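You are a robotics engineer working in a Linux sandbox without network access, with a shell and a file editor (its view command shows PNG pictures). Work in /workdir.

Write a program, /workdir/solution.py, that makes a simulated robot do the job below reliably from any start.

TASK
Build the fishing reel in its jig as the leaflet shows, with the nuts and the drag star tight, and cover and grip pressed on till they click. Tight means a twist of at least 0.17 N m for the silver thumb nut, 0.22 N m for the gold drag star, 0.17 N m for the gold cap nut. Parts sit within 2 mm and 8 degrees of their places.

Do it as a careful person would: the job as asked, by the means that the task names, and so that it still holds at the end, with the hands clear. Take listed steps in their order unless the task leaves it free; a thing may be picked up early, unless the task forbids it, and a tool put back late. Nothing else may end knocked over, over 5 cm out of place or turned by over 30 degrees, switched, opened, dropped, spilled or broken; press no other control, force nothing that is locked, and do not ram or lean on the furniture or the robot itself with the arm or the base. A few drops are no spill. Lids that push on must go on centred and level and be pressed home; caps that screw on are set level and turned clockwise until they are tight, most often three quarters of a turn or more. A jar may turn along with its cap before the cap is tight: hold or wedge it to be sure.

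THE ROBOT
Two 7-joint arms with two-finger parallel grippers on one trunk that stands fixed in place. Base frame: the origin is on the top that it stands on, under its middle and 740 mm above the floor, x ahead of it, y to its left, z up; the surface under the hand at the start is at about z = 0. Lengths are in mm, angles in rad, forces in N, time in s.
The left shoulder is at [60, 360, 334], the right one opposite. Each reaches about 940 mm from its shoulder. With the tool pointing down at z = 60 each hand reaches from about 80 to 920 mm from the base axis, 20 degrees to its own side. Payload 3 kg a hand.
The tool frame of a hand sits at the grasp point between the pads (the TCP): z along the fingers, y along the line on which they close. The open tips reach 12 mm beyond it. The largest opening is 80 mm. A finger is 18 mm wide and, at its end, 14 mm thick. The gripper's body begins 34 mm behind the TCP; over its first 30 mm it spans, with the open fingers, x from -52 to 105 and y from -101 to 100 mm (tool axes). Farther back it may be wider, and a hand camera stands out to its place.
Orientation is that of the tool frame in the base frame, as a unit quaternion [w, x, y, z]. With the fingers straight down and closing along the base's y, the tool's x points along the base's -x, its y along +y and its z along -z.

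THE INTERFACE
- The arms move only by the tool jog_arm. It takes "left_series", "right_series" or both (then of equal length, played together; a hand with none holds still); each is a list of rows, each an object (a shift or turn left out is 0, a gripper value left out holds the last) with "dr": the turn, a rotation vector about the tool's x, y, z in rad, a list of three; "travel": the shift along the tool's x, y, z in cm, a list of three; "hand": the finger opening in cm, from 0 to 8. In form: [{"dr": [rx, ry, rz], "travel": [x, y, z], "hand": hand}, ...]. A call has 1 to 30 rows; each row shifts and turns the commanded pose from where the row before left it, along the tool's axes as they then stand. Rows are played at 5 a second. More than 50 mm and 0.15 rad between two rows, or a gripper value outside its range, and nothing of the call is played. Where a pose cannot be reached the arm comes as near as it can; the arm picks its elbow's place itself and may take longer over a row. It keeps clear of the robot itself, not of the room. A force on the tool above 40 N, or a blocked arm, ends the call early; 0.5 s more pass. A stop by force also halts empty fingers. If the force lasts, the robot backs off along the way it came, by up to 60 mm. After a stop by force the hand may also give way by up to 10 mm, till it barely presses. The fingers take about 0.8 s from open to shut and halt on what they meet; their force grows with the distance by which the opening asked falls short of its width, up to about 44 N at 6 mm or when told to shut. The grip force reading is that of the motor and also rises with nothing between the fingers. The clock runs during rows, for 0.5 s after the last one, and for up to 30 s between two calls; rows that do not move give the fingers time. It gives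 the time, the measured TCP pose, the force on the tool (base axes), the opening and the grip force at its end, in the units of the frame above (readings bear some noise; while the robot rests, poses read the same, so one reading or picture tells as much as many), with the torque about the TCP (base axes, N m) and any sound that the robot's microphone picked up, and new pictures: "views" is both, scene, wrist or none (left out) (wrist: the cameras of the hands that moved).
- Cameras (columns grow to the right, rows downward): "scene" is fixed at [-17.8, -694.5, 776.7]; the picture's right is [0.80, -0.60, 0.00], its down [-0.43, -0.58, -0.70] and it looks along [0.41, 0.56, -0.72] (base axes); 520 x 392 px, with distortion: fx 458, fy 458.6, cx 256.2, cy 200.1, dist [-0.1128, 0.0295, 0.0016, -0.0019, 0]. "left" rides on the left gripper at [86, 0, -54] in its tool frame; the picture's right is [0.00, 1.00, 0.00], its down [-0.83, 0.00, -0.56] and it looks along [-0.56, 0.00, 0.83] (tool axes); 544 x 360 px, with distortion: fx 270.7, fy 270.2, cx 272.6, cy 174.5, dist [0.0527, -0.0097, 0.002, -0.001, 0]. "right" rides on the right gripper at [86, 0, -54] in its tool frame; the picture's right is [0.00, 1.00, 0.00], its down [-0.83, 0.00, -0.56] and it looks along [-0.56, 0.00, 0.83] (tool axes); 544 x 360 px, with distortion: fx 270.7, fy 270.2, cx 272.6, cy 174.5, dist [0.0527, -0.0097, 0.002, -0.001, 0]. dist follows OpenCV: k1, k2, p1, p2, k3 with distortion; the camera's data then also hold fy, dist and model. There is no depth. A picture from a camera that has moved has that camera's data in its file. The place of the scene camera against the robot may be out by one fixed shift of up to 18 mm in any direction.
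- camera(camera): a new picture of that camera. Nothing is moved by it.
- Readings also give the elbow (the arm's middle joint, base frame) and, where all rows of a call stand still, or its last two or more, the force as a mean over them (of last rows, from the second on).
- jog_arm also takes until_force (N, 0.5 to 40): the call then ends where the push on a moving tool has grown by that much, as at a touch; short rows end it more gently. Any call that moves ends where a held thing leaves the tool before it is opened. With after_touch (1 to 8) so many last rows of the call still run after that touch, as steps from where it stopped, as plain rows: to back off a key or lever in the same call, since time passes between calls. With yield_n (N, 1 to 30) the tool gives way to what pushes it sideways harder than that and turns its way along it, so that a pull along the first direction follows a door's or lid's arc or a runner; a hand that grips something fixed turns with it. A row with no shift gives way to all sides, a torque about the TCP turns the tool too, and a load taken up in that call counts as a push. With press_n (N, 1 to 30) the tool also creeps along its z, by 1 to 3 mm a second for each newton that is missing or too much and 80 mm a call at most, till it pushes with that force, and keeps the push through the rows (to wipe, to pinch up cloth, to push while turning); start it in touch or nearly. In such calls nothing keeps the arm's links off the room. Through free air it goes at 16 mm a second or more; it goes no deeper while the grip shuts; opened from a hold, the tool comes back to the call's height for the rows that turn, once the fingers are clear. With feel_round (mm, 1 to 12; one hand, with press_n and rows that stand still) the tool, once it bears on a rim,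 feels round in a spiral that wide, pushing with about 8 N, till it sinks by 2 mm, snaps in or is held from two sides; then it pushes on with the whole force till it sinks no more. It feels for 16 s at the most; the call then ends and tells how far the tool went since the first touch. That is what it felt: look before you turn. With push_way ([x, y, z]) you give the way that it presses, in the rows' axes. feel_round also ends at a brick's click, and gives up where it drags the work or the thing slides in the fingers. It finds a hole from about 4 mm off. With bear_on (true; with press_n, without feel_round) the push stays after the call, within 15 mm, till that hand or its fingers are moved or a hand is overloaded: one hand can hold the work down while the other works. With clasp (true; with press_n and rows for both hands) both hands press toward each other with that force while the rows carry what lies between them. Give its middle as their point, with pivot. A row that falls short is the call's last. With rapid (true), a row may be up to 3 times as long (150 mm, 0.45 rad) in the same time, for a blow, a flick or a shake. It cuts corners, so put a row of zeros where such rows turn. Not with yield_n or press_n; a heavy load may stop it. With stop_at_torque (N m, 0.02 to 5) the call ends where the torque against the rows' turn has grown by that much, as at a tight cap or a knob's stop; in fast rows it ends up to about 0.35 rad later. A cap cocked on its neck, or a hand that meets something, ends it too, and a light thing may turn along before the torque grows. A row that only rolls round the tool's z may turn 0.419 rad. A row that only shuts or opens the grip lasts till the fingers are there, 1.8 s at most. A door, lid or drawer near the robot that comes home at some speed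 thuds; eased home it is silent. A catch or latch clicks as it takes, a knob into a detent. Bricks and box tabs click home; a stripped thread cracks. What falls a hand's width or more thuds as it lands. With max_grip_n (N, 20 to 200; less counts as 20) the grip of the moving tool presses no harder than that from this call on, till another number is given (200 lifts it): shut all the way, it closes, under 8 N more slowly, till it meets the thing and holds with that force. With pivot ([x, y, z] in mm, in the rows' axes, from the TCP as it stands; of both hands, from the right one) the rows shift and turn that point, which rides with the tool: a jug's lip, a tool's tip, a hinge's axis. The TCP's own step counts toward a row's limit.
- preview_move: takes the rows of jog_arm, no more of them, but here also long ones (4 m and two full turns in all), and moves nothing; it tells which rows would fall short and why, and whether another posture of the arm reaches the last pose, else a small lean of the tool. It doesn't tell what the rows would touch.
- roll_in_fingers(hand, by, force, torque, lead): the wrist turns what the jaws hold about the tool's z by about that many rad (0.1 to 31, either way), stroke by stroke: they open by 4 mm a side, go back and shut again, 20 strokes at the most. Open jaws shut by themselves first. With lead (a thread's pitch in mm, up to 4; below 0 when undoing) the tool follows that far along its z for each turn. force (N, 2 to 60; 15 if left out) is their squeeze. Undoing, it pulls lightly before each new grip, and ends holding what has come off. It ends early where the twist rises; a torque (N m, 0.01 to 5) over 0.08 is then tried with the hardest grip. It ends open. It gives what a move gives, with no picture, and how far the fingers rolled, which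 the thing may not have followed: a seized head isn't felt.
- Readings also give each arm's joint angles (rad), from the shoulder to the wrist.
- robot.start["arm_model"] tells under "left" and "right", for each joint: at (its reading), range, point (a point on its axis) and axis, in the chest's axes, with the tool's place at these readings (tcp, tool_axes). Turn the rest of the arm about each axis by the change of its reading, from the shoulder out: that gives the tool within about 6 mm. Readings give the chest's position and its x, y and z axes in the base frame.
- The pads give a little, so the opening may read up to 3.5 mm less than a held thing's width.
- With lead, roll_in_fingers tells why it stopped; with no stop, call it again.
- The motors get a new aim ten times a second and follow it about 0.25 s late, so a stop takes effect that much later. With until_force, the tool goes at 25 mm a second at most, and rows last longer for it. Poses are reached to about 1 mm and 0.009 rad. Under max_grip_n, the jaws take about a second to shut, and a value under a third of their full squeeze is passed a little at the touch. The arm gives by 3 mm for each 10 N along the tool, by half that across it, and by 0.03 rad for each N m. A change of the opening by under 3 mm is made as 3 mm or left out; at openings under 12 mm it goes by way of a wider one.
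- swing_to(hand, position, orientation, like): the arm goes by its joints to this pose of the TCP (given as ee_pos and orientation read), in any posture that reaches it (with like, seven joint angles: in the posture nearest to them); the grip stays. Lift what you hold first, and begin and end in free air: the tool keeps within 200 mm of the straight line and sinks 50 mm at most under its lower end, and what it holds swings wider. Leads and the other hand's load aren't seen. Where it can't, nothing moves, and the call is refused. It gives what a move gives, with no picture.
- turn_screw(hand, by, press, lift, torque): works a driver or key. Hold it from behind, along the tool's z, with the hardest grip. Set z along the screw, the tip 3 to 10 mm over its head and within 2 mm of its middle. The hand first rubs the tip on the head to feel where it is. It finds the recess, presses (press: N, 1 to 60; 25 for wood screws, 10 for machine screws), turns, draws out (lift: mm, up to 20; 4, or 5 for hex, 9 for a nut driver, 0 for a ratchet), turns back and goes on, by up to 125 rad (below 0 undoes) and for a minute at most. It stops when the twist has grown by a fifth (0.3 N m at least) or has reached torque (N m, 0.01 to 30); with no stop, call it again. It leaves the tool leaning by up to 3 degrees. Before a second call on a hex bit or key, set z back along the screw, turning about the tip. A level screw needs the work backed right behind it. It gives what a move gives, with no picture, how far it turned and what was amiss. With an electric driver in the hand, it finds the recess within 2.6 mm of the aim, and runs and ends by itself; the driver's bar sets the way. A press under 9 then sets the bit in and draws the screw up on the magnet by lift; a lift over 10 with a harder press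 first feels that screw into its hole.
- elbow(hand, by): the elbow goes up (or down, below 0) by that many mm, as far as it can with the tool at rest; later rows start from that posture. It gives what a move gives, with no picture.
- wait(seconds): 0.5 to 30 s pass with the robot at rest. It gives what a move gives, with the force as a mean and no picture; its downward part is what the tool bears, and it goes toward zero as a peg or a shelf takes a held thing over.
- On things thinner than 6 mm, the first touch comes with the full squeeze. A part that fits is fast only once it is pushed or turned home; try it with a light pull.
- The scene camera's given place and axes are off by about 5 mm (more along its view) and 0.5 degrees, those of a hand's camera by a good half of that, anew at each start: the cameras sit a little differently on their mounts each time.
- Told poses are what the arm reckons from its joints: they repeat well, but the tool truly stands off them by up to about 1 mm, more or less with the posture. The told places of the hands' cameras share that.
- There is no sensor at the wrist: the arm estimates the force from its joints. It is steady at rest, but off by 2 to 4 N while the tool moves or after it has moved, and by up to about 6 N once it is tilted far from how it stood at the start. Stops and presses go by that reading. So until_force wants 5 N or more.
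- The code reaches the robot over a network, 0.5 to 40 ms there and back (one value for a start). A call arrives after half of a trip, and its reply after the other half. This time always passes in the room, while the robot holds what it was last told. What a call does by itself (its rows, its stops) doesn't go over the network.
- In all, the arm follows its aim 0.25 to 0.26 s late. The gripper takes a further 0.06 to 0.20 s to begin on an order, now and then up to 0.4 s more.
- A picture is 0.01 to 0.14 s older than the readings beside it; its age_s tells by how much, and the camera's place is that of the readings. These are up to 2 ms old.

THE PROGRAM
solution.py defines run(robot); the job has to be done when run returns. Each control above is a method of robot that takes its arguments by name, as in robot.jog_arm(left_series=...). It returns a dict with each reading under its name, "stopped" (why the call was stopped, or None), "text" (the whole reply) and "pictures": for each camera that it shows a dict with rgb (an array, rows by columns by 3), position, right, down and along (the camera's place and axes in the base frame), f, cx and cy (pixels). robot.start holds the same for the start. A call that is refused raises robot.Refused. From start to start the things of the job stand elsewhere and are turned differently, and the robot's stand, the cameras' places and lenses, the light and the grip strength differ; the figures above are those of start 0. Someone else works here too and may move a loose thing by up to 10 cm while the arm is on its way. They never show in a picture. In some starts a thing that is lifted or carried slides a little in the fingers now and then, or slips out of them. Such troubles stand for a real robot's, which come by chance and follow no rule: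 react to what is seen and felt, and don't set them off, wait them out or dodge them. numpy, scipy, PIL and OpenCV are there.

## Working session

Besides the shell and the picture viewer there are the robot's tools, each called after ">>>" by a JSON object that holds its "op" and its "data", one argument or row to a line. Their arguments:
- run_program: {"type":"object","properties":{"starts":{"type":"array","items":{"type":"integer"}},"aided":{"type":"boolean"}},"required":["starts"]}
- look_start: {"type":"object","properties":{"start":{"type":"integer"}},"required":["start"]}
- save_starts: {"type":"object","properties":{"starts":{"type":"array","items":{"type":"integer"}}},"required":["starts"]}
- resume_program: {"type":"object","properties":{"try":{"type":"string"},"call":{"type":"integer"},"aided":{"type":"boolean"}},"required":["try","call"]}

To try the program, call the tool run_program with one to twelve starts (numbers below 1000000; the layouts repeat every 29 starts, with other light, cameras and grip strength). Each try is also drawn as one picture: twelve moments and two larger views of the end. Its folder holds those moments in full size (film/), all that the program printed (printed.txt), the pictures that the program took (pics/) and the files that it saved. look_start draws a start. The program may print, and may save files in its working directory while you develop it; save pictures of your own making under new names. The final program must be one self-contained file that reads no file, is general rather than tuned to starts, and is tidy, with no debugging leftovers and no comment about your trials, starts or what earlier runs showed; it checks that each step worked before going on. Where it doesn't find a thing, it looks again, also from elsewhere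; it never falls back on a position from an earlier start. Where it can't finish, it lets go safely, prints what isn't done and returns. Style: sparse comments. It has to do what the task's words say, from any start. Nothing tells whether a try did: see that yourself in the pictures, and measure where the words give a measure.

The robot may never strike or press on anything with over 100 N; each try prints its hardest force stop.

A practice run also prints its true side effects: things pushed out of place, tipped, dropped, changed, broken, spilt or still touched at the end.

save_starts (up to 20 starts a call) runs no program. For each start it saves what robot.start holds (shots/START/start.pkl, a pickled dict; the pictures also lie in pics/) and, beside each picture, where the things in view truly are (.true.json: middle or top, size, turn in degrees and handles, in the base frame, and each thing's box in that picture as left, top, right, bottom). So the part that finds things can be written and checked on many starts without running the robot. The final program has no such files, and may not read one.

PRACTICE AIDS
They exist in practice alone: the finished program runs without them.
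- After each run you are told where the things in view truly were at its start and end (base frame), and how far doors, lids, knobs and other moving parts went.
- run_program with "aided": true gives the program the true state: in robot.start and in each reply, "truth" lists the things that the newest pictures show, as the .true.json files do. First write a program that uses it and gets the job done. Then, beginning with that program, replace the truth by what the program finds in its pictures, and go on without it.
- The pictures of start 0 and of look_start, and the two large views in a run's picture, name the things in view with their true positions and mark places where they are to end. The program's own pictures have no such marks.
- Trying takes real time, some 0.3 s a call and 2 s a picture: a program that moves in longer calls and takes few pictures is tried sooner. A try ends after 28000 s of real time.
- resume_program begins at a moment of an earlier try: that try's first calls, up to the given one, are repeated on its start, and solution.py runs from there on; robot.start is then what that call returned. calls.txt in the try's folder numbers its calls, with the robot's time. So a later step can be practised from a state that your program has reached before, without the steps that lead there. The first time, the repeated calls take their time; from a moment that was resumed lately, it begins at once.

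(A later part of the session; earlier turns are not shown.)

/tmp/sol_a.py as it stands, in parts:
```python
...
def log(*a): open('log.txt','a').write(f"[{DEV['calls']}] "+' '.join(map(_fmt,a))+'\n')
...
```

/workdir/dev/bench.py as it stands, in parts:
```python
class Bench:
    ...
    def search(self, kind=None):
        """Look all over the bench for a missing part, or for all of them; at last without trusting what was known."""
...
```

View /tmp/m.png

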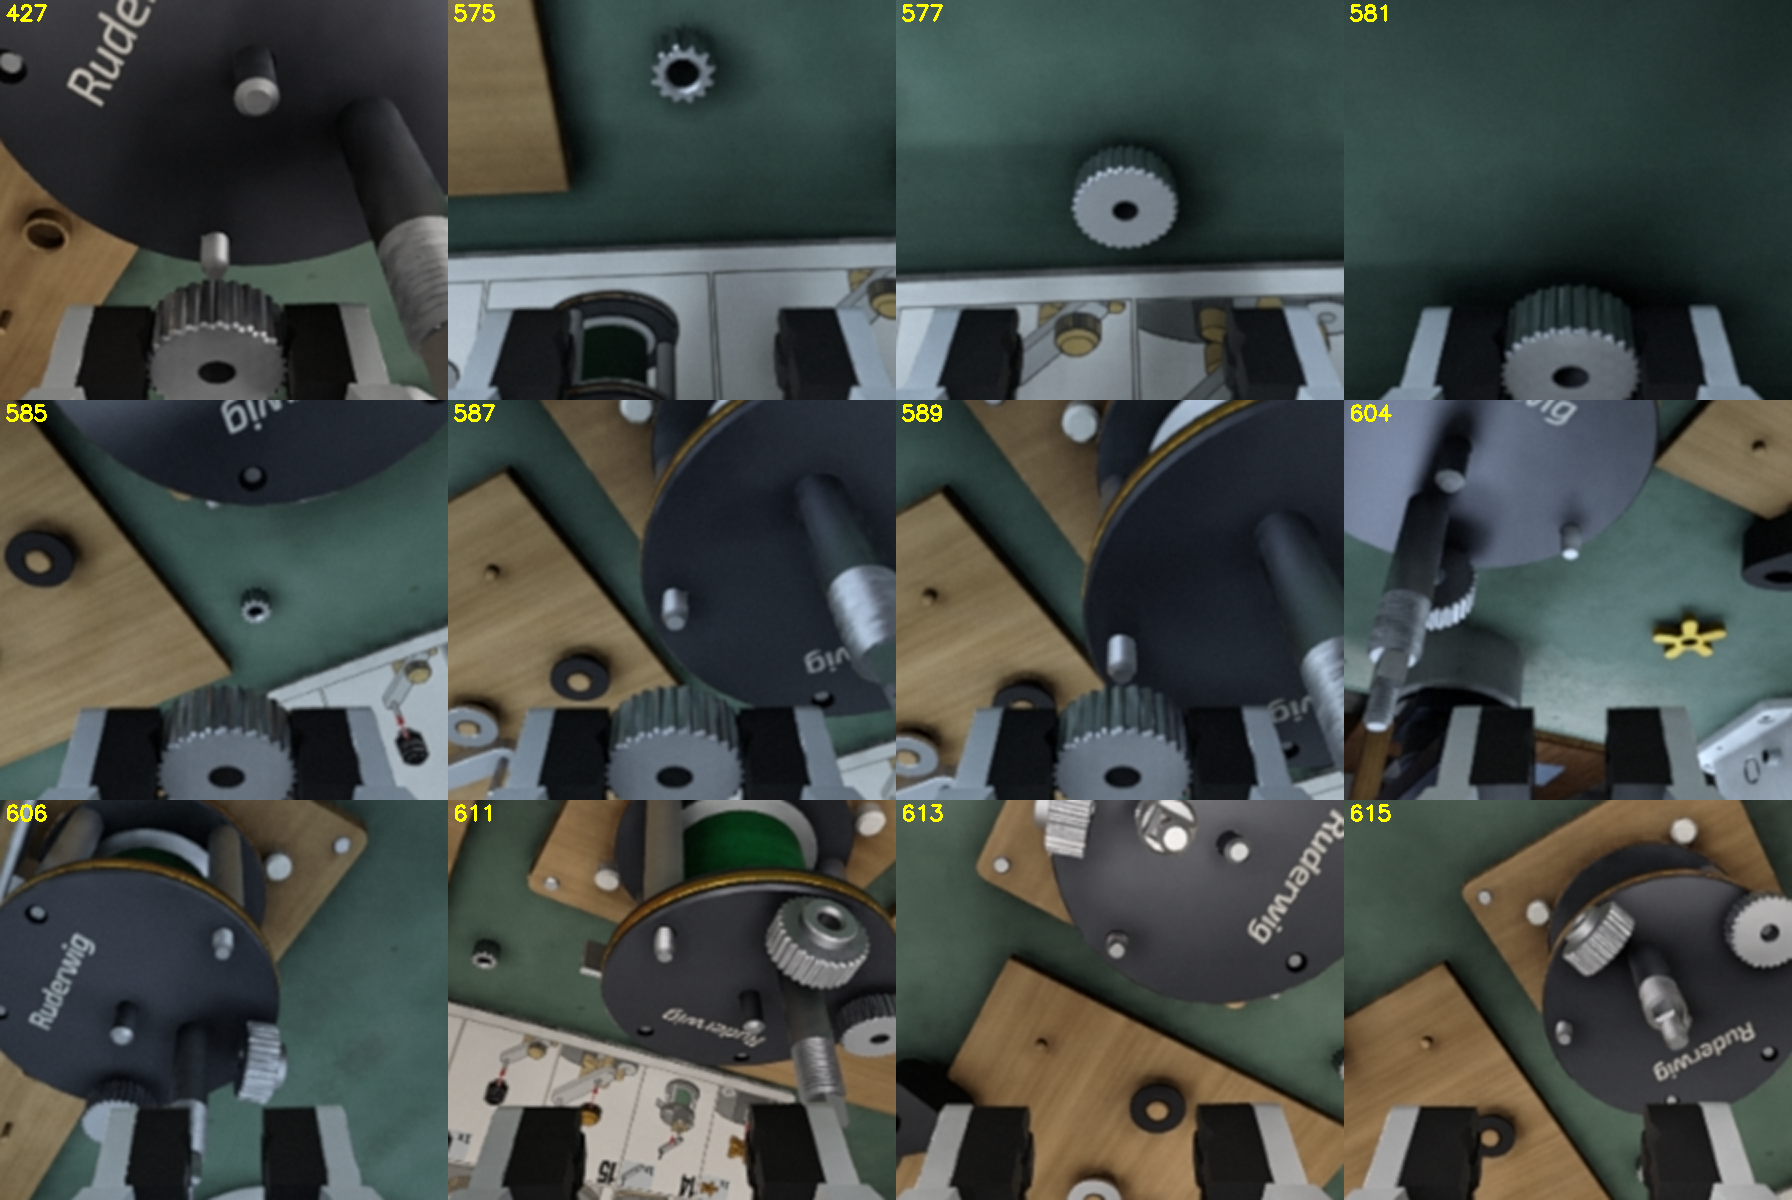

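```bash
cd /workdir; sed -n '1,60p' dev/view.py; sed -n '/    @cached_property/,$p' dev/view.py | head -45; sed -n '/^def edge_terms/,$p' dev/match.py; cat runs/039_start20/pics/000_left.json
```

```text
def sample(image, pixels, how=cv2.INTER_LINEAR):
    return cv2.remap(image, pixels.astype(np.float32), None, how, borderMode=cv2.BORDER_REPLICATE)


def blur(image, sigma):
    return cv2.GaussianBlur(image.astype(np.float32), (0, 0), sigma)


def above(value, level, width):
    return np.clip((value - level) / (2 * width) + 0.5, 0, 1)


def white_of(picture):
    """The camera's colour cast, read from the open grey fingers in the picture's corners."""
    corners = np.log(blur(picture["rgb"], 1.5) + 6)[-25:, np.r_[:60, -60:0]].reshape(-1, 3)
    grey = corners[corners.mean(1) >= np.median(corners.mean(1))].mean(0)
    return np.exp(np.clip(grey - grey.mean(), -0.12, 0.12)).astype(np.float32)


class View:
    """One picture of a hand camera."""

    def __init__(self, picture, hand, tool, gap, mount, white):
        self.hand, self.tool, self.gap, self.mount = hand, tool, gap, mount
        self.rgb, self.white = picture["rgb"], white
        self.size = np.array(self.rgb.shape[1::-1])
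        self.focal = np.array([picture["f"], picture.get("fy", picture["f"])])
        self.centre = np.array([picture["cx"], picture["cy"]])
        self.dist = np.array(picture.get("dist", np.zeros(5)), float)
        axes = Rotation.from_matrix(np.c_[picture["right"], picture["down"], picture["along"]]).as_matrix()
        self.told = pose(picture["position"], axes)
        self.tone = np.log(blur(self.rgb, 0.6) / white + 14) @ np.float32([[0.33, 1.3, 0.6], [0.34, -1.3, 0.6], [0.33, 0, -1.2]])
        self.bare = np.pad(np.ones(self.size[::-1] - 4, np.uint8), 2)
        self.free = self.bare

    @property
    def frame(self):
        return self.told @ self.mount

    @property
    def eye(self):
        return self.frame[:3, 3]

    def project(self, points):
        return self.pixels(apply(inv(self.frame), points))

    def pixels(self, p):
        depth = np.maximum(p[..., 2], 1e-3)
        x, y = np.clip(p[..., 0] / depth, -1.5, 1.5), np.clip(p[..., 1] / depth, -1.5, 1.5)
        k1, k2, p1, p2, k3 = self.dist.tolist()
        r = x * x + y * y
        radial = 1 + r * (k1 + r * (k2 + r * k3))
        bent = [x * radial + 2 * p1 * x * y + p2 * (r + 2 * x * x), y * radial + 2 * p2 * x * y + p1 * (r + 2 * y * y)]
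        return np.stack(bent, -1) * self.focal.astype(p.dtype) + self.centre.astype(p.dtype)

    def rays(self, pixels):
        plain = (np.reshape(pixels, (-1, 1, 2)).astype(float) - self.centre) / self.focal
        plain = cv2.undistortPoints(plain, np.eye(3), self.dist)[:, 0]
        return unit(np.c_[plain, np.ones(len(plain))]) @ self.frame[:3, :3].T

    @cached_property
    def evidence(self):
        """Per pixel, from -100 to 100: each material facing up and facing aside, then edges of 8 slants."""
        light = np.log(blur(self.rgb, 0.6) / self.white + 8)
        red, blue, light = light[..., 0] - light[..., 1], light[..., 2] - light[..., 1], light.mean(2)
        mat = above(-red, 0.08, 0.03) * above(red, -0.45, 0.1) * above(blue, -0.3, 0.05)
        wood = above(red, 0.1, 0.03) * above(-blue, 0.2, 0.04) * above(blue, -0.6, 0.05)
        ground = (mat + wood)[::4, ::4] + 1e-3
        level = blur(ground * (light - 0.33 * wood)[::4, ::4], 10) / blur(ground, 10)
        light = light - cv2.resize(level, self.size)
        grey = above(-np.hypot(red + 0.01, np.minimum(blue, np.maximum(blue - 0.08, 0))), -0.085, 0.035)
        bright, dark = above(light, 0.6, 0.15), above(-light, 0.75, 0.25)
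        gold = above(red, -0.03, 0.05) * np.maximum(above(-blue, 0.6, 0.06), above(-blue, 0.17, 0.05) * above(light, 0.72, 0.08))
        braid = above(-red, 0.45, 0.1)
        silver = np.maximum(grey * above(light, 0.2, 0.15), bright * (1 - gold) * above(blue, -0.17, 0.04))
        black = np.maximum(grey * above(-light, -0.7, 0.15), 0.8 * dark * (1 - gold) * (1 - braid))
        plain = (mat + wood) * above(light - 0.33 * wood, -0.3, 0.15)
        maps = [2 * gold - 1, np.maximum(2 * gold - 1, 0.6 * dark - 0.6),
                2 * silver - 1, np.maximum(grey, silver) * 0.8 - 0.2 * plain - np.maximum(gold, braid),
                2 * black - 1, 2 * black - 1, 2 * braid - 1, np.maximum(2 * braid - 1, dark - 1),
                wood - mat, np.maximum(wood - mat, dark - 1), 1 - 2 * mat, 1 - 2 * (mat + wood)]
        across, down = (cv2.Sobel(self.tone, -1, i, 1 - i, scale=0.125) for i in (1, 0))
        xx, xy, yy = ((a * b).sum(2) for a, b in ((across, across), (across, down), (down, down)))
        for angle in np.arange(8) * np.pi / 8:
            c, s = np.float32([np.cos(angle), np.sin(angle)])
            steep = np.sqrt(np.maximum(c * c * xx + 2 * c * s * xy + s * s * yy, 0))
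            steep = np.maximum(steep - 1.2 * np.sqrt(np.maximum(xx + yy - steep ** 2, 0)) - 0.015, 0)
            maps.append(1.6 * blur(steep / (steep + 0.08), 0.6) - 0.35)
        return np.dstack([(100 * np.clip(layer, -1, 1)).astype(np.int8) for layer in maps])

    def edge_offsets(self, pixels, normals, reach):
        """Distance along each normal to the likeliest edge, and how strong that edge is."""
        steps = np.arange(-reach - 1, reach + 1.1, 0.5)
        across = normals[:, ::-1] * [1, -1]
        line = pixels[:, None] + steps[:, None] * normals[:, None]
        profile = sum(sample(self.tone, line + s * across[:, None], cv2.INTER_CUBIC) for s in (-1, 0, 1)) / 3
        slope = np.linalg.norm(profile[:, 2:] - profile[:, :-2], axis=2)
        left, mid, right = slope[:, :-2], slope[:, 1:-1], slope[:, 2:]
        steps = steps[2:-2]
        merit = np.where((mid >= left) & (mid >= right), mid / (mid + 0.15), 0) * np.exp(-0.7 * (steps / reach) ** 2)
        pick = np.arange(len(pixels)), merit.argmax(1)
        shift = 0.25 * (right[pick] - left[pick]) / np.maximum(2 * mid[pick] - left[pick] - right[pick], 1e-6)
        return steps[pick[1]] + np.clip(shift, -0.25, 0.25), mid[pick] * (merit[pick] > 0)
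def edge_terms(shape, place, view, reach):
    """The model's edge points in view, their offsets to the picture's edges, weights, and pixels per mm of shift."""
    index = shape.seen_edges(apply(inv(place), view.eye))[0]
    index = index[view.shows(apply(place, shape.point[index]))]
    points = apply(place, shape.point[index])
    if not len(index):
        return points, np.zeros(0), np.zeros(0), points, np.zeros(0)
    pixels = view.project(points)
    slopes = np.stack([view.project(points + 0.01 * axis) - pixels for axis in (X, Y, Z)], 1) / 0.01
    along = (shape.tangent[index] @ place[:3, :3].T)[:, None] @ slopes
    normals = unit(along[:, 0])[:, ::-1] * [1, -1]
    offsets, strength = view.edge_offsets(pixels, normals, reach)
    span = np.minimum(shape.length[index] * np.linalg.norm(along[:, 0], axis=1) / 2, 1)
    weights = span * strength / (strength + 0.12) / (1 + (offsets / (0.25 * reach + 0.1)) ** 2)
    return points, offsets, weights, (slopes @ normals[..., None])[..., 0], span


def refine(shape, place, views, spread, reaches=(4, 3, 2, 1.5, 1.5), slack=0.3, mount_spread=None, axes=None):
    """Fit the model's edges to the pictures; each picture may be off by the slack, and the camera's mount may move."""
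    slack, spread = np.broadcast_to(slack, len(views)), np.array(spread, float)
    free = np.r_[spread, np.zeros(6) if mount_spread is None else mount_spread, np.repeat(slack, 3)]
    stiffness, moved = 1 / np.maximum(free, 1e-6) ** 2, np.zeros(len(free))
    for reach in reaches:
        normal, pull = np.diag(stiffness), -stiffness * moved
        frame = pose(apply(place, shape.middle)) if axes is None else axes
        for k, view in enumerate(views):
            own = slice(12 + 3 * k, 15 + 3 * k)
            points, offsets, weights, slope, _ = edge_terms(shape, shifted(place, moved[own]), view, reach)
            jac = np.zeros((len(points), len(free)))
            jac[:, own] = slope
            jac[:, :3], jac[:, 3:6] = (v @ frame[:3, :3] for v in (slope, np.cross(points - frame[:3, 3], slope)))
            jac[:, 6:9], jac[:, 9:12] = (-v @ view.frame[:3, :3] for v in (slope, np.cross(points - view.eye, slope)))
            normal += jac.T @ (jac * weights[:, None])
            pull += jac.T @ (weights * offsets)
        step = np.linalg.solve(normal, pull)
        moved += step
        place = frame @ pose(step[:3], turn(step[3:6])) @ inv(frame) @ place
        if mount_spread is not None:
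            views[0].mount[:] = views[0].mount @ pose(step[6:9], turn(step[9:12]))
    return place
{"position": [504.1, 361.7, 402.6], "right": [0.0006, 1.0, -0.0012], "down": [0.827, 0.0002, 0.5622], "along": [0.5622, -0.0013, -0.8271], "f": 270.7, "cx": 272.6, "cy": 174.5, "fy": 270.2, "dist": [0.0527, -0.0097, 0.002, -0.001, 0], "model": "radial", "age_s": 0.048}
```

```bash
cd /workdir; python3 - <<'EOF'
import re,glob
for kind in ('nut','star','cap'):
    out=[]
    for f in sorted(glob.glob('/workdir/runs/03[2457]_*/log.txt')):
        k=None; cur=[]
        for l in open(f):
            m=re.search(r'== STEP \d+ (\w+)',l)
            if m: k=m[1]; cur=[]
            if k!=kind: continue
            m=re.search(r'lower (\S+) \((\S+) (\S+) (\S+)\)',l)
            if m: cur.append(f'{float(m[1]):.1f}')
            if 'felt' in l: cur.append('F'+l.split('felt')[1].split(')')[0].strip())
            m=re.search(r'inserted \((\S+) (\S+) (\S+)\)',l)
            if m: cur.append(f'={float(m[3]):.1f}'); out.append(','.join(cur)); cur=[]
    print(kind,len(out),' | '.join(out))
EOF
```

```text
nut 50 6.1,=6.1 | 6.1,=6.0 | 6.4,=6.4 | 6.5,=6.5 | 6.1,=6.0 | 7.1,=7.1 | 6.0,=6.0 | 6.8,=6.7 | 6.5,=6.5 | 6.4,=6.4 | 6.6,=6.6 | 5.8,=5.8 | 6.5,=6.5 | 6.5,=6.5 | 5.9,=5.8 | 6.4,=6.3 | 5.1,=5.0 | 6.8,=6.7 | 6.0,=6.0 | 6.8,=6.8 | 6.2,=6.1 | 7.7,5.7,=5.7 | 6.3,=6.2 | 6.3,=6.3 | 6.6,=6.6 | 6.5,=6.5 | 6.0,=6.0 | 6.7,=6.7 | 6.2,=6.2 | 6.3,=6.3 | 6.7,=6.7 | 6.7,=6.6 | 6.2,=6.2 | 6.3,=6.3 | 6.2,=6.2 | 6.5,=6.4 | 6.3,=6.3 | 6.1,=6.1 | 7.3,=7.3 | 6.4,=6.4 | 5.9,=5.9 | 6.8,=6.7 | 6.2,=6.2 | 6.7,=6.7 | 6.2,=6.2 | 6.4,=6.4 | 6.0,=6.0 | 6.5,=6.5 | 6.3,=6.3 | 6.0,=5.9
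star 25 8.0,=8.0 | 9.0,=9.0 | 8.5,=8.5 | 7.8,=7.8 | 8.0,=8.0 | 7.9,=7.8 | 8.0,=8.0 | 7.2,=7.2 | 12.8,F(1.13 -0.62,8.3,=8.3 | 8.1,=8.1 | 8.0,=7.9 | 8.3,=8.3 | 8.3,=8.3 | 7.9,=7.9 | 9.0,=8.9 | 8.2,=8.2 | 8.2,=8.2 | 8.2,=8.2 | 8.4,=8.4 | 7.7,=7.7 | 9.2,=9.1 | 7.8,=7.8 | 6.9,=6.9 | 7.9,=7.8 | 8.7,=8.7
cap 26 6.6,=6.6 | 6.7,=6.7 | 6.1,=6.1 | 0.1,=0.1 | 6.5,=6.5 | 6.3,=6.3 | 6.8,=6.9 | 6.5,=6.5 | 6.0,=6.0 | 6.4,=6.4 | 6.3,=6.3 | 6.2,=6.2 | 7.3,Fnothing,=7.0 | 6.5,=6.4 | 6.3,=6.3 | 6.5,=6.5 | 6.3,=6.2 | 6.7,=6.5 | 7.1,=7.1 | 6.5,=6.5 | 6.5,=6.5 | 6.4,=6.3 | 6.4,=6.4 | 6.5,=6.4 | 6.4,=6.4 | 6.9,=6.9
```

```bash
cd /workdir; ls; ls dev; wc -l dev/*.py solution.py
```

```text
__pycache__
dev
pics
runs
shots
solution.py
start0
arm.py
bench.py
build.sh
devlib.py
devrun.py
exp.py
fake.py
final.sh
final_v1.py
find.py
geo.py
grasp.py
hand.py
head.txt
kin.py
load.py
match.py
mos.py
old
parts.py
plan.py
room.py
scout.py
shape.py
show.py
steps.py
t_find.py
view.py
work.py
   239 dev/arm.py
   138 dev/bench.py
    66 dev/devlib.py
    15 dev/devrun.py
    30 dev/exp.py
    23 dev/fake.py
  2297 dev/final_v1.py
   225 dev/find.py
    77 dev/geo.py
   196 dev/grasp.py
    65 dev/hand.py
    66 dev/kin.py
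    38 dev/load.py
    96 dev/match.py
    12 dev/mos.py
    71 dev/parts.py
   174 dev/plan.py
   122 dev/room.py
   100 dev/scout.py
   166 dev/shape.py
    28 dev/show.py
    62 dev/steps.py
    21 dev/t_find.py
   141 dev/view.py
   360 dev/work.py
  2297 solution.py
  7125 total
```

```bash
cd /workdir/dev; cat work.py
```

```text
class Fitting:
    """One step of the leaflet, and how far it has got."""

    def __init__(self, step, bench):
        self.step, self.kind, self.bench, self.room = step, step.kind, bench, bench.room
        self.planner = Planner(bench.arms, self.room)
        self.host = self.room.fitted(step.host)
        self.depth = step.entry - step.seat
        self.part = self.plan = self.twin = self.left_at = None
        self.fast, self.regrasps, self.regrips, self.patience = False, 0, 0, 24
        self.doubts, self.room.voids = [], []
        for arm in bench.arms:
            arm.shunned, arm.clicks, arm.daring = [], 0, 0

    @property
    def seat(self):
        at = apply(self.host.pose, np.array([*self.step.at, self.step.entry - self.host.pose[2, 3]]))
        return pose([*at[:2], self.step.seat]) @ spin(yaw_of(self.host.pose))

    def complete(self):
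        trouble = None
        while self.patience > 0:
            self.patience -= 1
            try:
                if trouble:
                    self.recover()
                trouble = None
                if self.left_at is None:
                    self.fetch()
                elif self.verify():
                    return
            except Trouble as cause:
                log("TROUBLE", cause)  #D
                print(f"Fitting the {self.kind}: {cause}. Trying again.")
                trouble = cause
                for arm in self.bench.arms:
                    arm.daring = min(arm.daring + 7 * isinstance(cause, Cramped), 14)
        self.recover()
        raise trouble or Trouble(f"the {self.kind} does not go into its place")

    def recover(self):
        """Get the hands empty and clear."""
        for arm in self.bench.arms:
            arm.call("wait", seconds=1.0)
            part, slipped = arm.load, arm.lost_load
            if slipped or (arm.shut and not part):
                arm.let_go(0)
            arm.withdraw()
            if slipped and self.left_at is None:
                self.bench.missing.append(part.kind)
                self.bench.look_round(arm.tool[:3, 3])
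            elif arm.load:
                self.left_at = None
                self.set_down(arm)

    def fetch(self):
        """Bring the part to its place, or else to one where it can be taken better."""
        loose = [part for part in self.room.parts if part.kind == self.kind]
        if not loose:
            self.patience -= 3
            return self.bench.search(self.kind)
        part = self.part = self.part if self.part in loose else loose[0]
        views = self.bench.inspect(part)
        if not views:
            self.bench.look_round(part.middle)
            return self.room.voids.append(part.middle)
        for view in views: note(view, "inspect", [part])  #D
        t0 = time.process_time()  #D
        plan, direct = self.choose(part)
        if not plan or not direct and self.regrasps and part.pose[2, :3] @ usual_down(self.kind) < -0.99:
            for other in self.hindrances(part):
                seen = self.bench.inspect(other)
                shift = seen and self.rest_plan(other)
                log("hindrance", other.kind, other.middle, bool(shift))  #D
                if shift:
                    part, plan, views = other, shift, seen
                    break
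        if not plan:
            raise Cramped(f"the {self.kind} cannot be taken hold of")
        log("plan", part.kind, part.middle, np.degrees(tilt_of(part.pose)), off_truth(part), direct, plan.cost, plan.arm.hand, "drop", plan.drop, "hold", plan.hold[:3, 3], "lean", np.degrees(np.arcsin(plan.hold[2, 0])), "cpu", time.process_time() - t0)  #D
        self.pick(part, plan, views)
        if direct:
            self.plan, self.twin = plan, inv(self.seat) @ plan.goal
            self.mount()
        else:
            self.set_down(plan.arm)

    def choose(self, part):
        """A plan, and whether it ends on the reel. What must go on level is taken there only from a level rest."""
        screw = self.step.finish == "screw"
        if tilt_of(part.pose) < 0.05 or self.regrasps > 2 or not (screw or self.kind == "head plate"):
            goals = self.seat @ twins(self.kind, 36 if screw else None)
            roll = (2 if self.kind in SPINS else 1.2) * STROKE * screw
            plan = self.planner.plan(part, goals, self.step.lean, self.step.drop, self.depth + 20, roll, 9 + 3 * self.regrasps)
            if plan:
                return plan, True
        return self.rest_plan(part), False

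    def rest_plan(self, part):
        for down in downs_of(part):
            goals, prices = self.planner.rest_goals(part, down)
            plan = len(goals) and self.planner.plan(part, goals, drop=3, prices=prices)
            if plan:
                return plan

    def hindrances(self, part):
        """The loose parts that lie where the hand would go if the bench were clear, the worst first."""
        others, self.room.parts = [p for p in self.room.parts if p is not part], [part]
        plan, direct = self.choose(part)
        self.room.parts += others
        if not plan:
            return []
        tools = np.array([plan.pick, shifted(plan.goal @ plan.hold, Z * plan.drop)][:1 + direct])
        room = {other: self.room.hand_room(tools, plan.gap, other.points)[0].min() for other in others}
        return sorted([other for other in others if room[other] < 4], key=room.get)

    def pick(self, part, plan, earlier):
        arm, part.pose = plan.arm, plan.pick @ inv(plan.hold)
        arm.grip(plan.gap)
        views = self.bench.stereo(arm, shifted(plan.pick, Z * HOVER), plan.pick_joints, part.middle, [part])
        before, (fit, shown) = self.bench.shown(part, earlier)[0], self.bench.shown(part, views[-1:])
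        doubted = sum(np.linalg.norm(part.middle - place) < 5 for place in self.doubts)
        log("  there?", before, fit, shown, vanished(part, views[-1:]), doubted)  #D
        if shown > 0.3 and doubted < int(fit < 0.5 * before) + vanished(part, views[-1:]):
            note(views[-1], "moved", [part])  #D
            self.doubts.append(part.middle)
            raise Trouble(f"the {part.kind} seems to have been moved")
        self.bench.review(views, part)
        self.bench.shown(part, earlier + views)
        before = part.middle  #D
        settle(part, earlier + views, self.room, [0.8] * len(earlier) + [0.08] * len(views))
        log("  pick shift", part.middle - before, "tilt", np.degrees(tilt_of(part.pose)), off_truth(part), "q", quality(part, views), [sharpness(part.shape, part.pose, [v]) for v in earlier + views])  #D
        for view in views: note(view, "pick", [part])  #D
        arm.shunned.append(plan.pick_joints)
        arm.take(part, plan.hold, plan.width)
        arm.shunned.pop()
        arm.move(shifted(arm.aim, Z * HOVER), step=12)
        arm.withdraw()

    def set_down(self, arm):
        part, (goal, q) = arm.load, self.planner.put_down(arm)
        arm.hover_over(goal @ inv(arm.load_pose), q, 25)
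        arm.has_slid(arm.look())
        tool, height = goal @ inv(arm.load_pose), arm.aim[2, 3]
        arm.move(pose([*tool[:2, 3], height], tool[:3, :3]), shifted(tool, Z * 10), until_force=12)
        under_tips = self.room.hand_room(tool[None], arm.gap, self.room.points())[1][0]
        arm.jog(shifted(tool, -Z * min(2, under_tips - 0.5)), step=2, until_force=6)
        log("  set down", goal[:3, 3], arm.tool[2, 3] - tool[2, 3])  #D
        part.pose, self.regrasps = goal, self.regrasps + 1
        self.room.parts.append(part)
        arm.let_go(height)

    def find_host(self, host, views, stiffness=0.7):
        """Fit the reel to these pictures: it has some play in its jig, and turns a little when a thread is tightened."""
        room, arm = self.room, self.plan.arm
        group = [host] if host.kind == "crank" else room.built
        body = [thing for thing in group if thing is host or thing is not self.part and thing.kind not in ("star", "crank")]
        before = host.pose  #D
        for view in views:
            held = [Thing(self.kind, view.tool @ arm.load_pose)] if arm.load else []
            view.screen(held + [thing for thing in room.built if thing.middle[2] > host.pose[2, 3] and thing not in body])
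        shape, place = Assembly(body, host.pose), host.pose
        spread, reaches = (1, 1, 0.5, 0.001, 0.001, 0.03), (3, 2, 1.5, 1.5)
        if host.kind == "tail plate":
            jig = refine(room.jig.shape, room.jig.pose, views, (1, 1, 0.5, 0.001, 0.001, 0.003), reaches, 0.08)
            place, room.jig.pose = jig @ inv(room.jig.pose) @ place, jig
        fits = [refine(shape, place @ spin(deg(angle)), views, spread, reaches, 0.08) for angle in (0, -3, 3, -6, 6)]
        marks = [sharpness(shape, fit, views) - stiffness * abs(yaw_of(fit @ inv(place))) for fit in fits]
        if max(marks) < 0.14:
            self.patience -= 6
            raise Trouble("the reel does not stand in its jig as it should")
        change = refine(shape, fits[np.argmax(marks)], views, spread, reaches[2:], 0.08) @ inv(host.pose)
        for thing in group:
            thing.pose = change @ thing.pose
        log("  host", host.kind, host.pose[:3, 3] - before[:3, 3], np.degrees(rotvec(host.pose[:3, :3] @ before[:3, :3].T)), marks, "yaw", np.degrees(yaw_of(host.pose)), off_truth(host))  #D
        for view in views: note(view, "host", body)  #D

    def mount(self):
        arm, clear = self.plan.arm, self.depth + self.step.clear
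        hover, q = arm.lowest_hover(self.seat @ self.twin @ inv(arm.load_pose), self.plan.place_joints, clear + 17)
        views = self.bench.stereo(arm, hover, q, self.seat[:3, 3] + Z * self.depth, [self.host, self.room.jig])
        self.left_at, self.fast = clear, False
        arm.has_slid(views[-1])
        self.find_host(self.host, views)
        for _ in range(3):
            tool = self.seat @ self.twin @ inv(arm.load_pose)
            over = pose([*tool[:2, 3], max(arm.aim[2, 3], tool[2, 3] + clear)], tool[:3, :3])
            arm.move(over, shifted(tool, Z * clear), step=5, until_force=10)
            if not arm.has_slid(arm.look()):
                break
        self.insert()

    def insert(self):
        """Lower the held part onto its seat, feeling for the way in where it bears on a rim, and make it fast."""
        arm, finish, part = self.plan.arm, self.step.finish, self.part
        tool, clear = self.seat @ self.twin @ inv(arm.load_pose), self.depth + self.step.clear
        release = 0 if finish else max(self.plan.drop, 3)
        inside = tool[2, 3] + max(self.depth - 1.5, release + 1.5)
        for _ in range(4):
            if arm.lower(tool[2, 3] + release) or arm.tool[2, 3] < inside or not arm.feel(tool[:2, 3]):
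                break
        log("  inserted", arm.tool[:3, 3] - tool[:3, 3], "drop", self.plan.drop, "inside", inside - tool[2, 3])  #D
        if arm.tool[2, 3] > inside + 2.5 * (finish == "screw"):
            raise Trouble(f"the {self.kind} does not go in")
        *aside, self.left_at = (arm.tool - tool)[:3, 3]
        arm.load, part.pose, self.fast = None, shifted(self.seat @ self.twin, np.array([*aside, 0])), False
        self.room.built.append(part)
        self.fast = arm.screw(part, self.plan.hold, self.plan.width) if finish == "screw" else not finish
        arm.let_go(tool[2, 3] + clear + 17)
        if finish == "click":
            arm.press(self.seat[:3, 3] + Z * part.shape.high[2], 24 * (self.kind == "cover"))
            self.fast = arm.clicks > 0

    def locate(self, views):
        """Where close pictures show the part on its seat or over it, and whether it is over it."""
        part, arm = self.part, self.plan.arm
        self.room.remove(part)
        part.pose = self.seat
        self.room.built.append(part)
        for slope in (50, 35):
            views += self.bench.scout.look_at(part.middle, 160, views, slope, None if len(views) > 1 else [arm], [part])
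        if not views:
            raise Trouble(f"the {self.kind} cannot be looked at")
        views = views[-2:]
        self.find_host(self.host, views, 0.1 if self.step.finish == "screw" else 0.7)
        part.pose = self.seat
        self.bench.shown(part, views)
        turns = spin(deg(np.arange(0, 72, 3) if self.kind == "star" else np.zeros(1)))
        places = shifted(part.pose @ turns, np.arange(0, min(self.left_at + 12, self.depth + 8), 1.5)[:, None, None] * Z)
        evidence, most, shown = tally(part.shape, places.reshape(-1, 4, 4), views).reshape(3, len(places), -1)
        scores = evidence / np.maximum(most, 1) * np.minimum(shown, 1)
        places, tilt = places[np.arange(len(places)), scores.argmax(1)], 0.06 if self.kind == "crank" else 0.02
        fits = [refine(part.shape, places[k], views, (0.7, 0.7, 0.5, tilt, tilt, 0.03), (3, 2, 1.5))
                for k in (0, *(2 + np.argsort(-scores.max(1)[2:])[:4]))]
        fits = fits[:1] + [fit for fit in fits[1:] if fit[2, 3] > self.step.seat + 3]
        marks = np.array([likeness(self.kind, fit, views) for fit in fits])
        best = (marks - 0.05 * (np.arange(len(fits)) > 0)).argmax()
        log("  check", [f[2, 3] - self.step.seat for f in fits], marks, best, fits[best][:3, 3] - self.seat[:3, 3], "true", off_truth(Thing(self.kind, fits[best])))  #D
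        for view in views: note(view, "check", [Thing(self.kind, fits[best])])  #D
        proud = self.step.finish == "screw" and fits[best][2, 3] > self.step.seat + 1
        return fits[best] if marks[best] > 0.33 else None, best > 0 or proud

    def verify(self):
        """Whether the part is home; if it is not, go on with it from where it is."""
        part, views = self.part, []
        place, hanging = self.locate(views)
        if place is None:
            place, hanging = self.locate(views)
        if place is None:
            self.left_at = None
            if self.strayed() or not self.fast:
                return False
            self.bench.keep(part, self.room.built)
            place, hanging = part.pose, False
        out_of_reach = place[2, 3] - self.step.seat < self.plan.drop - 1 or self.regrips > 2
        if (self.fast and out_of_reach) if hanging else (self.fast or not self.step.finish):
            if self.kind in ("star", "crank"):
                part.pose = pose(self.seat[:3, 3]) @ spin(yaw_of(place))
            if self.kind == "head plate":
                self.room.built[-1] = Thing("frame", part.pose)
            return True
        self.regrip(place)
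        return False

    def strayed(self):
        """Count the part as missing; whether it then turns up near the reel."""
        self.bench.lose(self.part)
        self.room.voids.append(self.part.middle)
        known = list(self.room.parts)
        self.bench.look_round(self.part.middle)
        return any(self.bench.inspect(part) for part in list(self.room.parts) if part.kind == self.kind and part not in known)

    def regrip(self, place):
        arm, part, self.regrips = self.plan.arm, self.part, self.regrips + 1
        if self.kind == "star":
            self.twin = spin(-(yaw_of(self.seat @ self.twin @ inv(place)) % STROKE)) @ self.twin
        part.pose = shifted(self.seat @ self.twin, place[:3, 3] - self.seat[:3, 3])
        arm.grip(self.plan.width + 7)
        arm.hover_over(part.pose @ self.plan.hold, self.plan.place_joints, 35)
        arm.take(part, self.plan.hold, self.plan.width)
        self.insert()

    def crank_angle(self):
        """By how much close pictures show the crank to point past the foot."""
        crank, frame, views = self.host, self.room.fitted("frame"), []
        for slope in (25, 40):
            views += self.bench.scout.look_at(crank.middle, 160, views, slope, without=[crank])
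        if not views:
            raise Trouble("the crank cannot be looked at")
        for host in (frame, crank):
            self.find_host(host, views, 0.1)
        self.part.pose = self.seat
        log("SQUARE frame", np.degrees(yaw_of(frame.pose)), "rel", np.degrees(yaw_of(crank.pose @ inv(frame.pose))), (inv(frame.pose) @ self.seat)[:2, 3], reel_truth())  #D
        return yaw_of(crank.pose @ inv(frame.pose))

    def turn_crank(self, angle):
        """Turn the reel by its crank as far as the jig lets it, and the crank on by the angle."""
        crank, frame, holds = self.host, self.room.fitted("frame"), pose([31, 0, 13]) @ spin(deg(ACROSS)) @ pose(rot=DOWN)
        options = [(arm, *option) for arm in self.bench.arms
                   for option in zip(holds, *self.planner.reach(arm, crank.pose @ holds, HOVER))]
        arm, hold, q, cost = min(options, key=lambda option: option[-1])
        if np.isinf(cost):
            raise Cramped("the crank cannot be taken hold of")
        play = np.sign(angle) * JIG_PLAY - yaw_of(frame.pose @ inv(self.room.jig.pose))
        at_stop = frame.pose @ spin(play) @ inv(frame.pose) @ crank.pose
        arm.grip(26)
        arm.hover_over(crank.pose @ hold, q, 35)
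        arm.come_to_grip(crank.kind, crank.pose @ hold, 18, 44)
        arm.jog(at_stop @ hold, at_stop @ spin(angle) @ hold, twist=0.015)
        arm.let_go(arm.aim[2, 3] + HOVER)

    def square_crank(self):
        """The cap drags the crank through its play on the shaft, which takes the grip off its place: ease it back."""
        way, spring = 0, deg(2)
        for _ in range(6):
            try:
                askew = self.crank_angle()
                if abs(askew) < deg(1):
                    return
                way, spring = 0, np.clip(spring - way * askew, 0, deg(6))
                self.turn_crank(-askew - np.sign(askew) * spring)
                way = -np.sign(askew)
            except Trouble:
                self.recover()
        raise Trouble("the crank does not come into line")


def make_bench(robot):
    room, readings = Room(), dict(robot.start)
    left, right = (Hand(robot, readings, hand, room) for hand in ("left", "right"))
    left.other, right.other = right, left
    return Bench([left, right], room)


def retire(arm):
    """Let go of anything that is still held, as low as possible, and take the hand away."""
    with suppress(Trouble):
        if arm.load:
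            arm.lower(15)
    with suppress(Trouble):
        if arm.load or arm.shut:
            arm.let_go(0)
        arm.withdraw()
        arm.park()


def run(robot):
    bench, todo = make_bench(robot), list(STEPS)
    try:
        bench.learn()
        while todo:
            fitting = Fitting(todo[0], bench)
            fitting.complete()
            todo.pop(0)
        fitting.square_crank()
        print("The reel is built.")
    except Exception as trouble:
        print(f"Stopped: {trouble}. Not done: {', '.join(step.kind for step in todo) or 'lining up the crank'}.")
    for arm in bench.arms:
        retire(arm)
```

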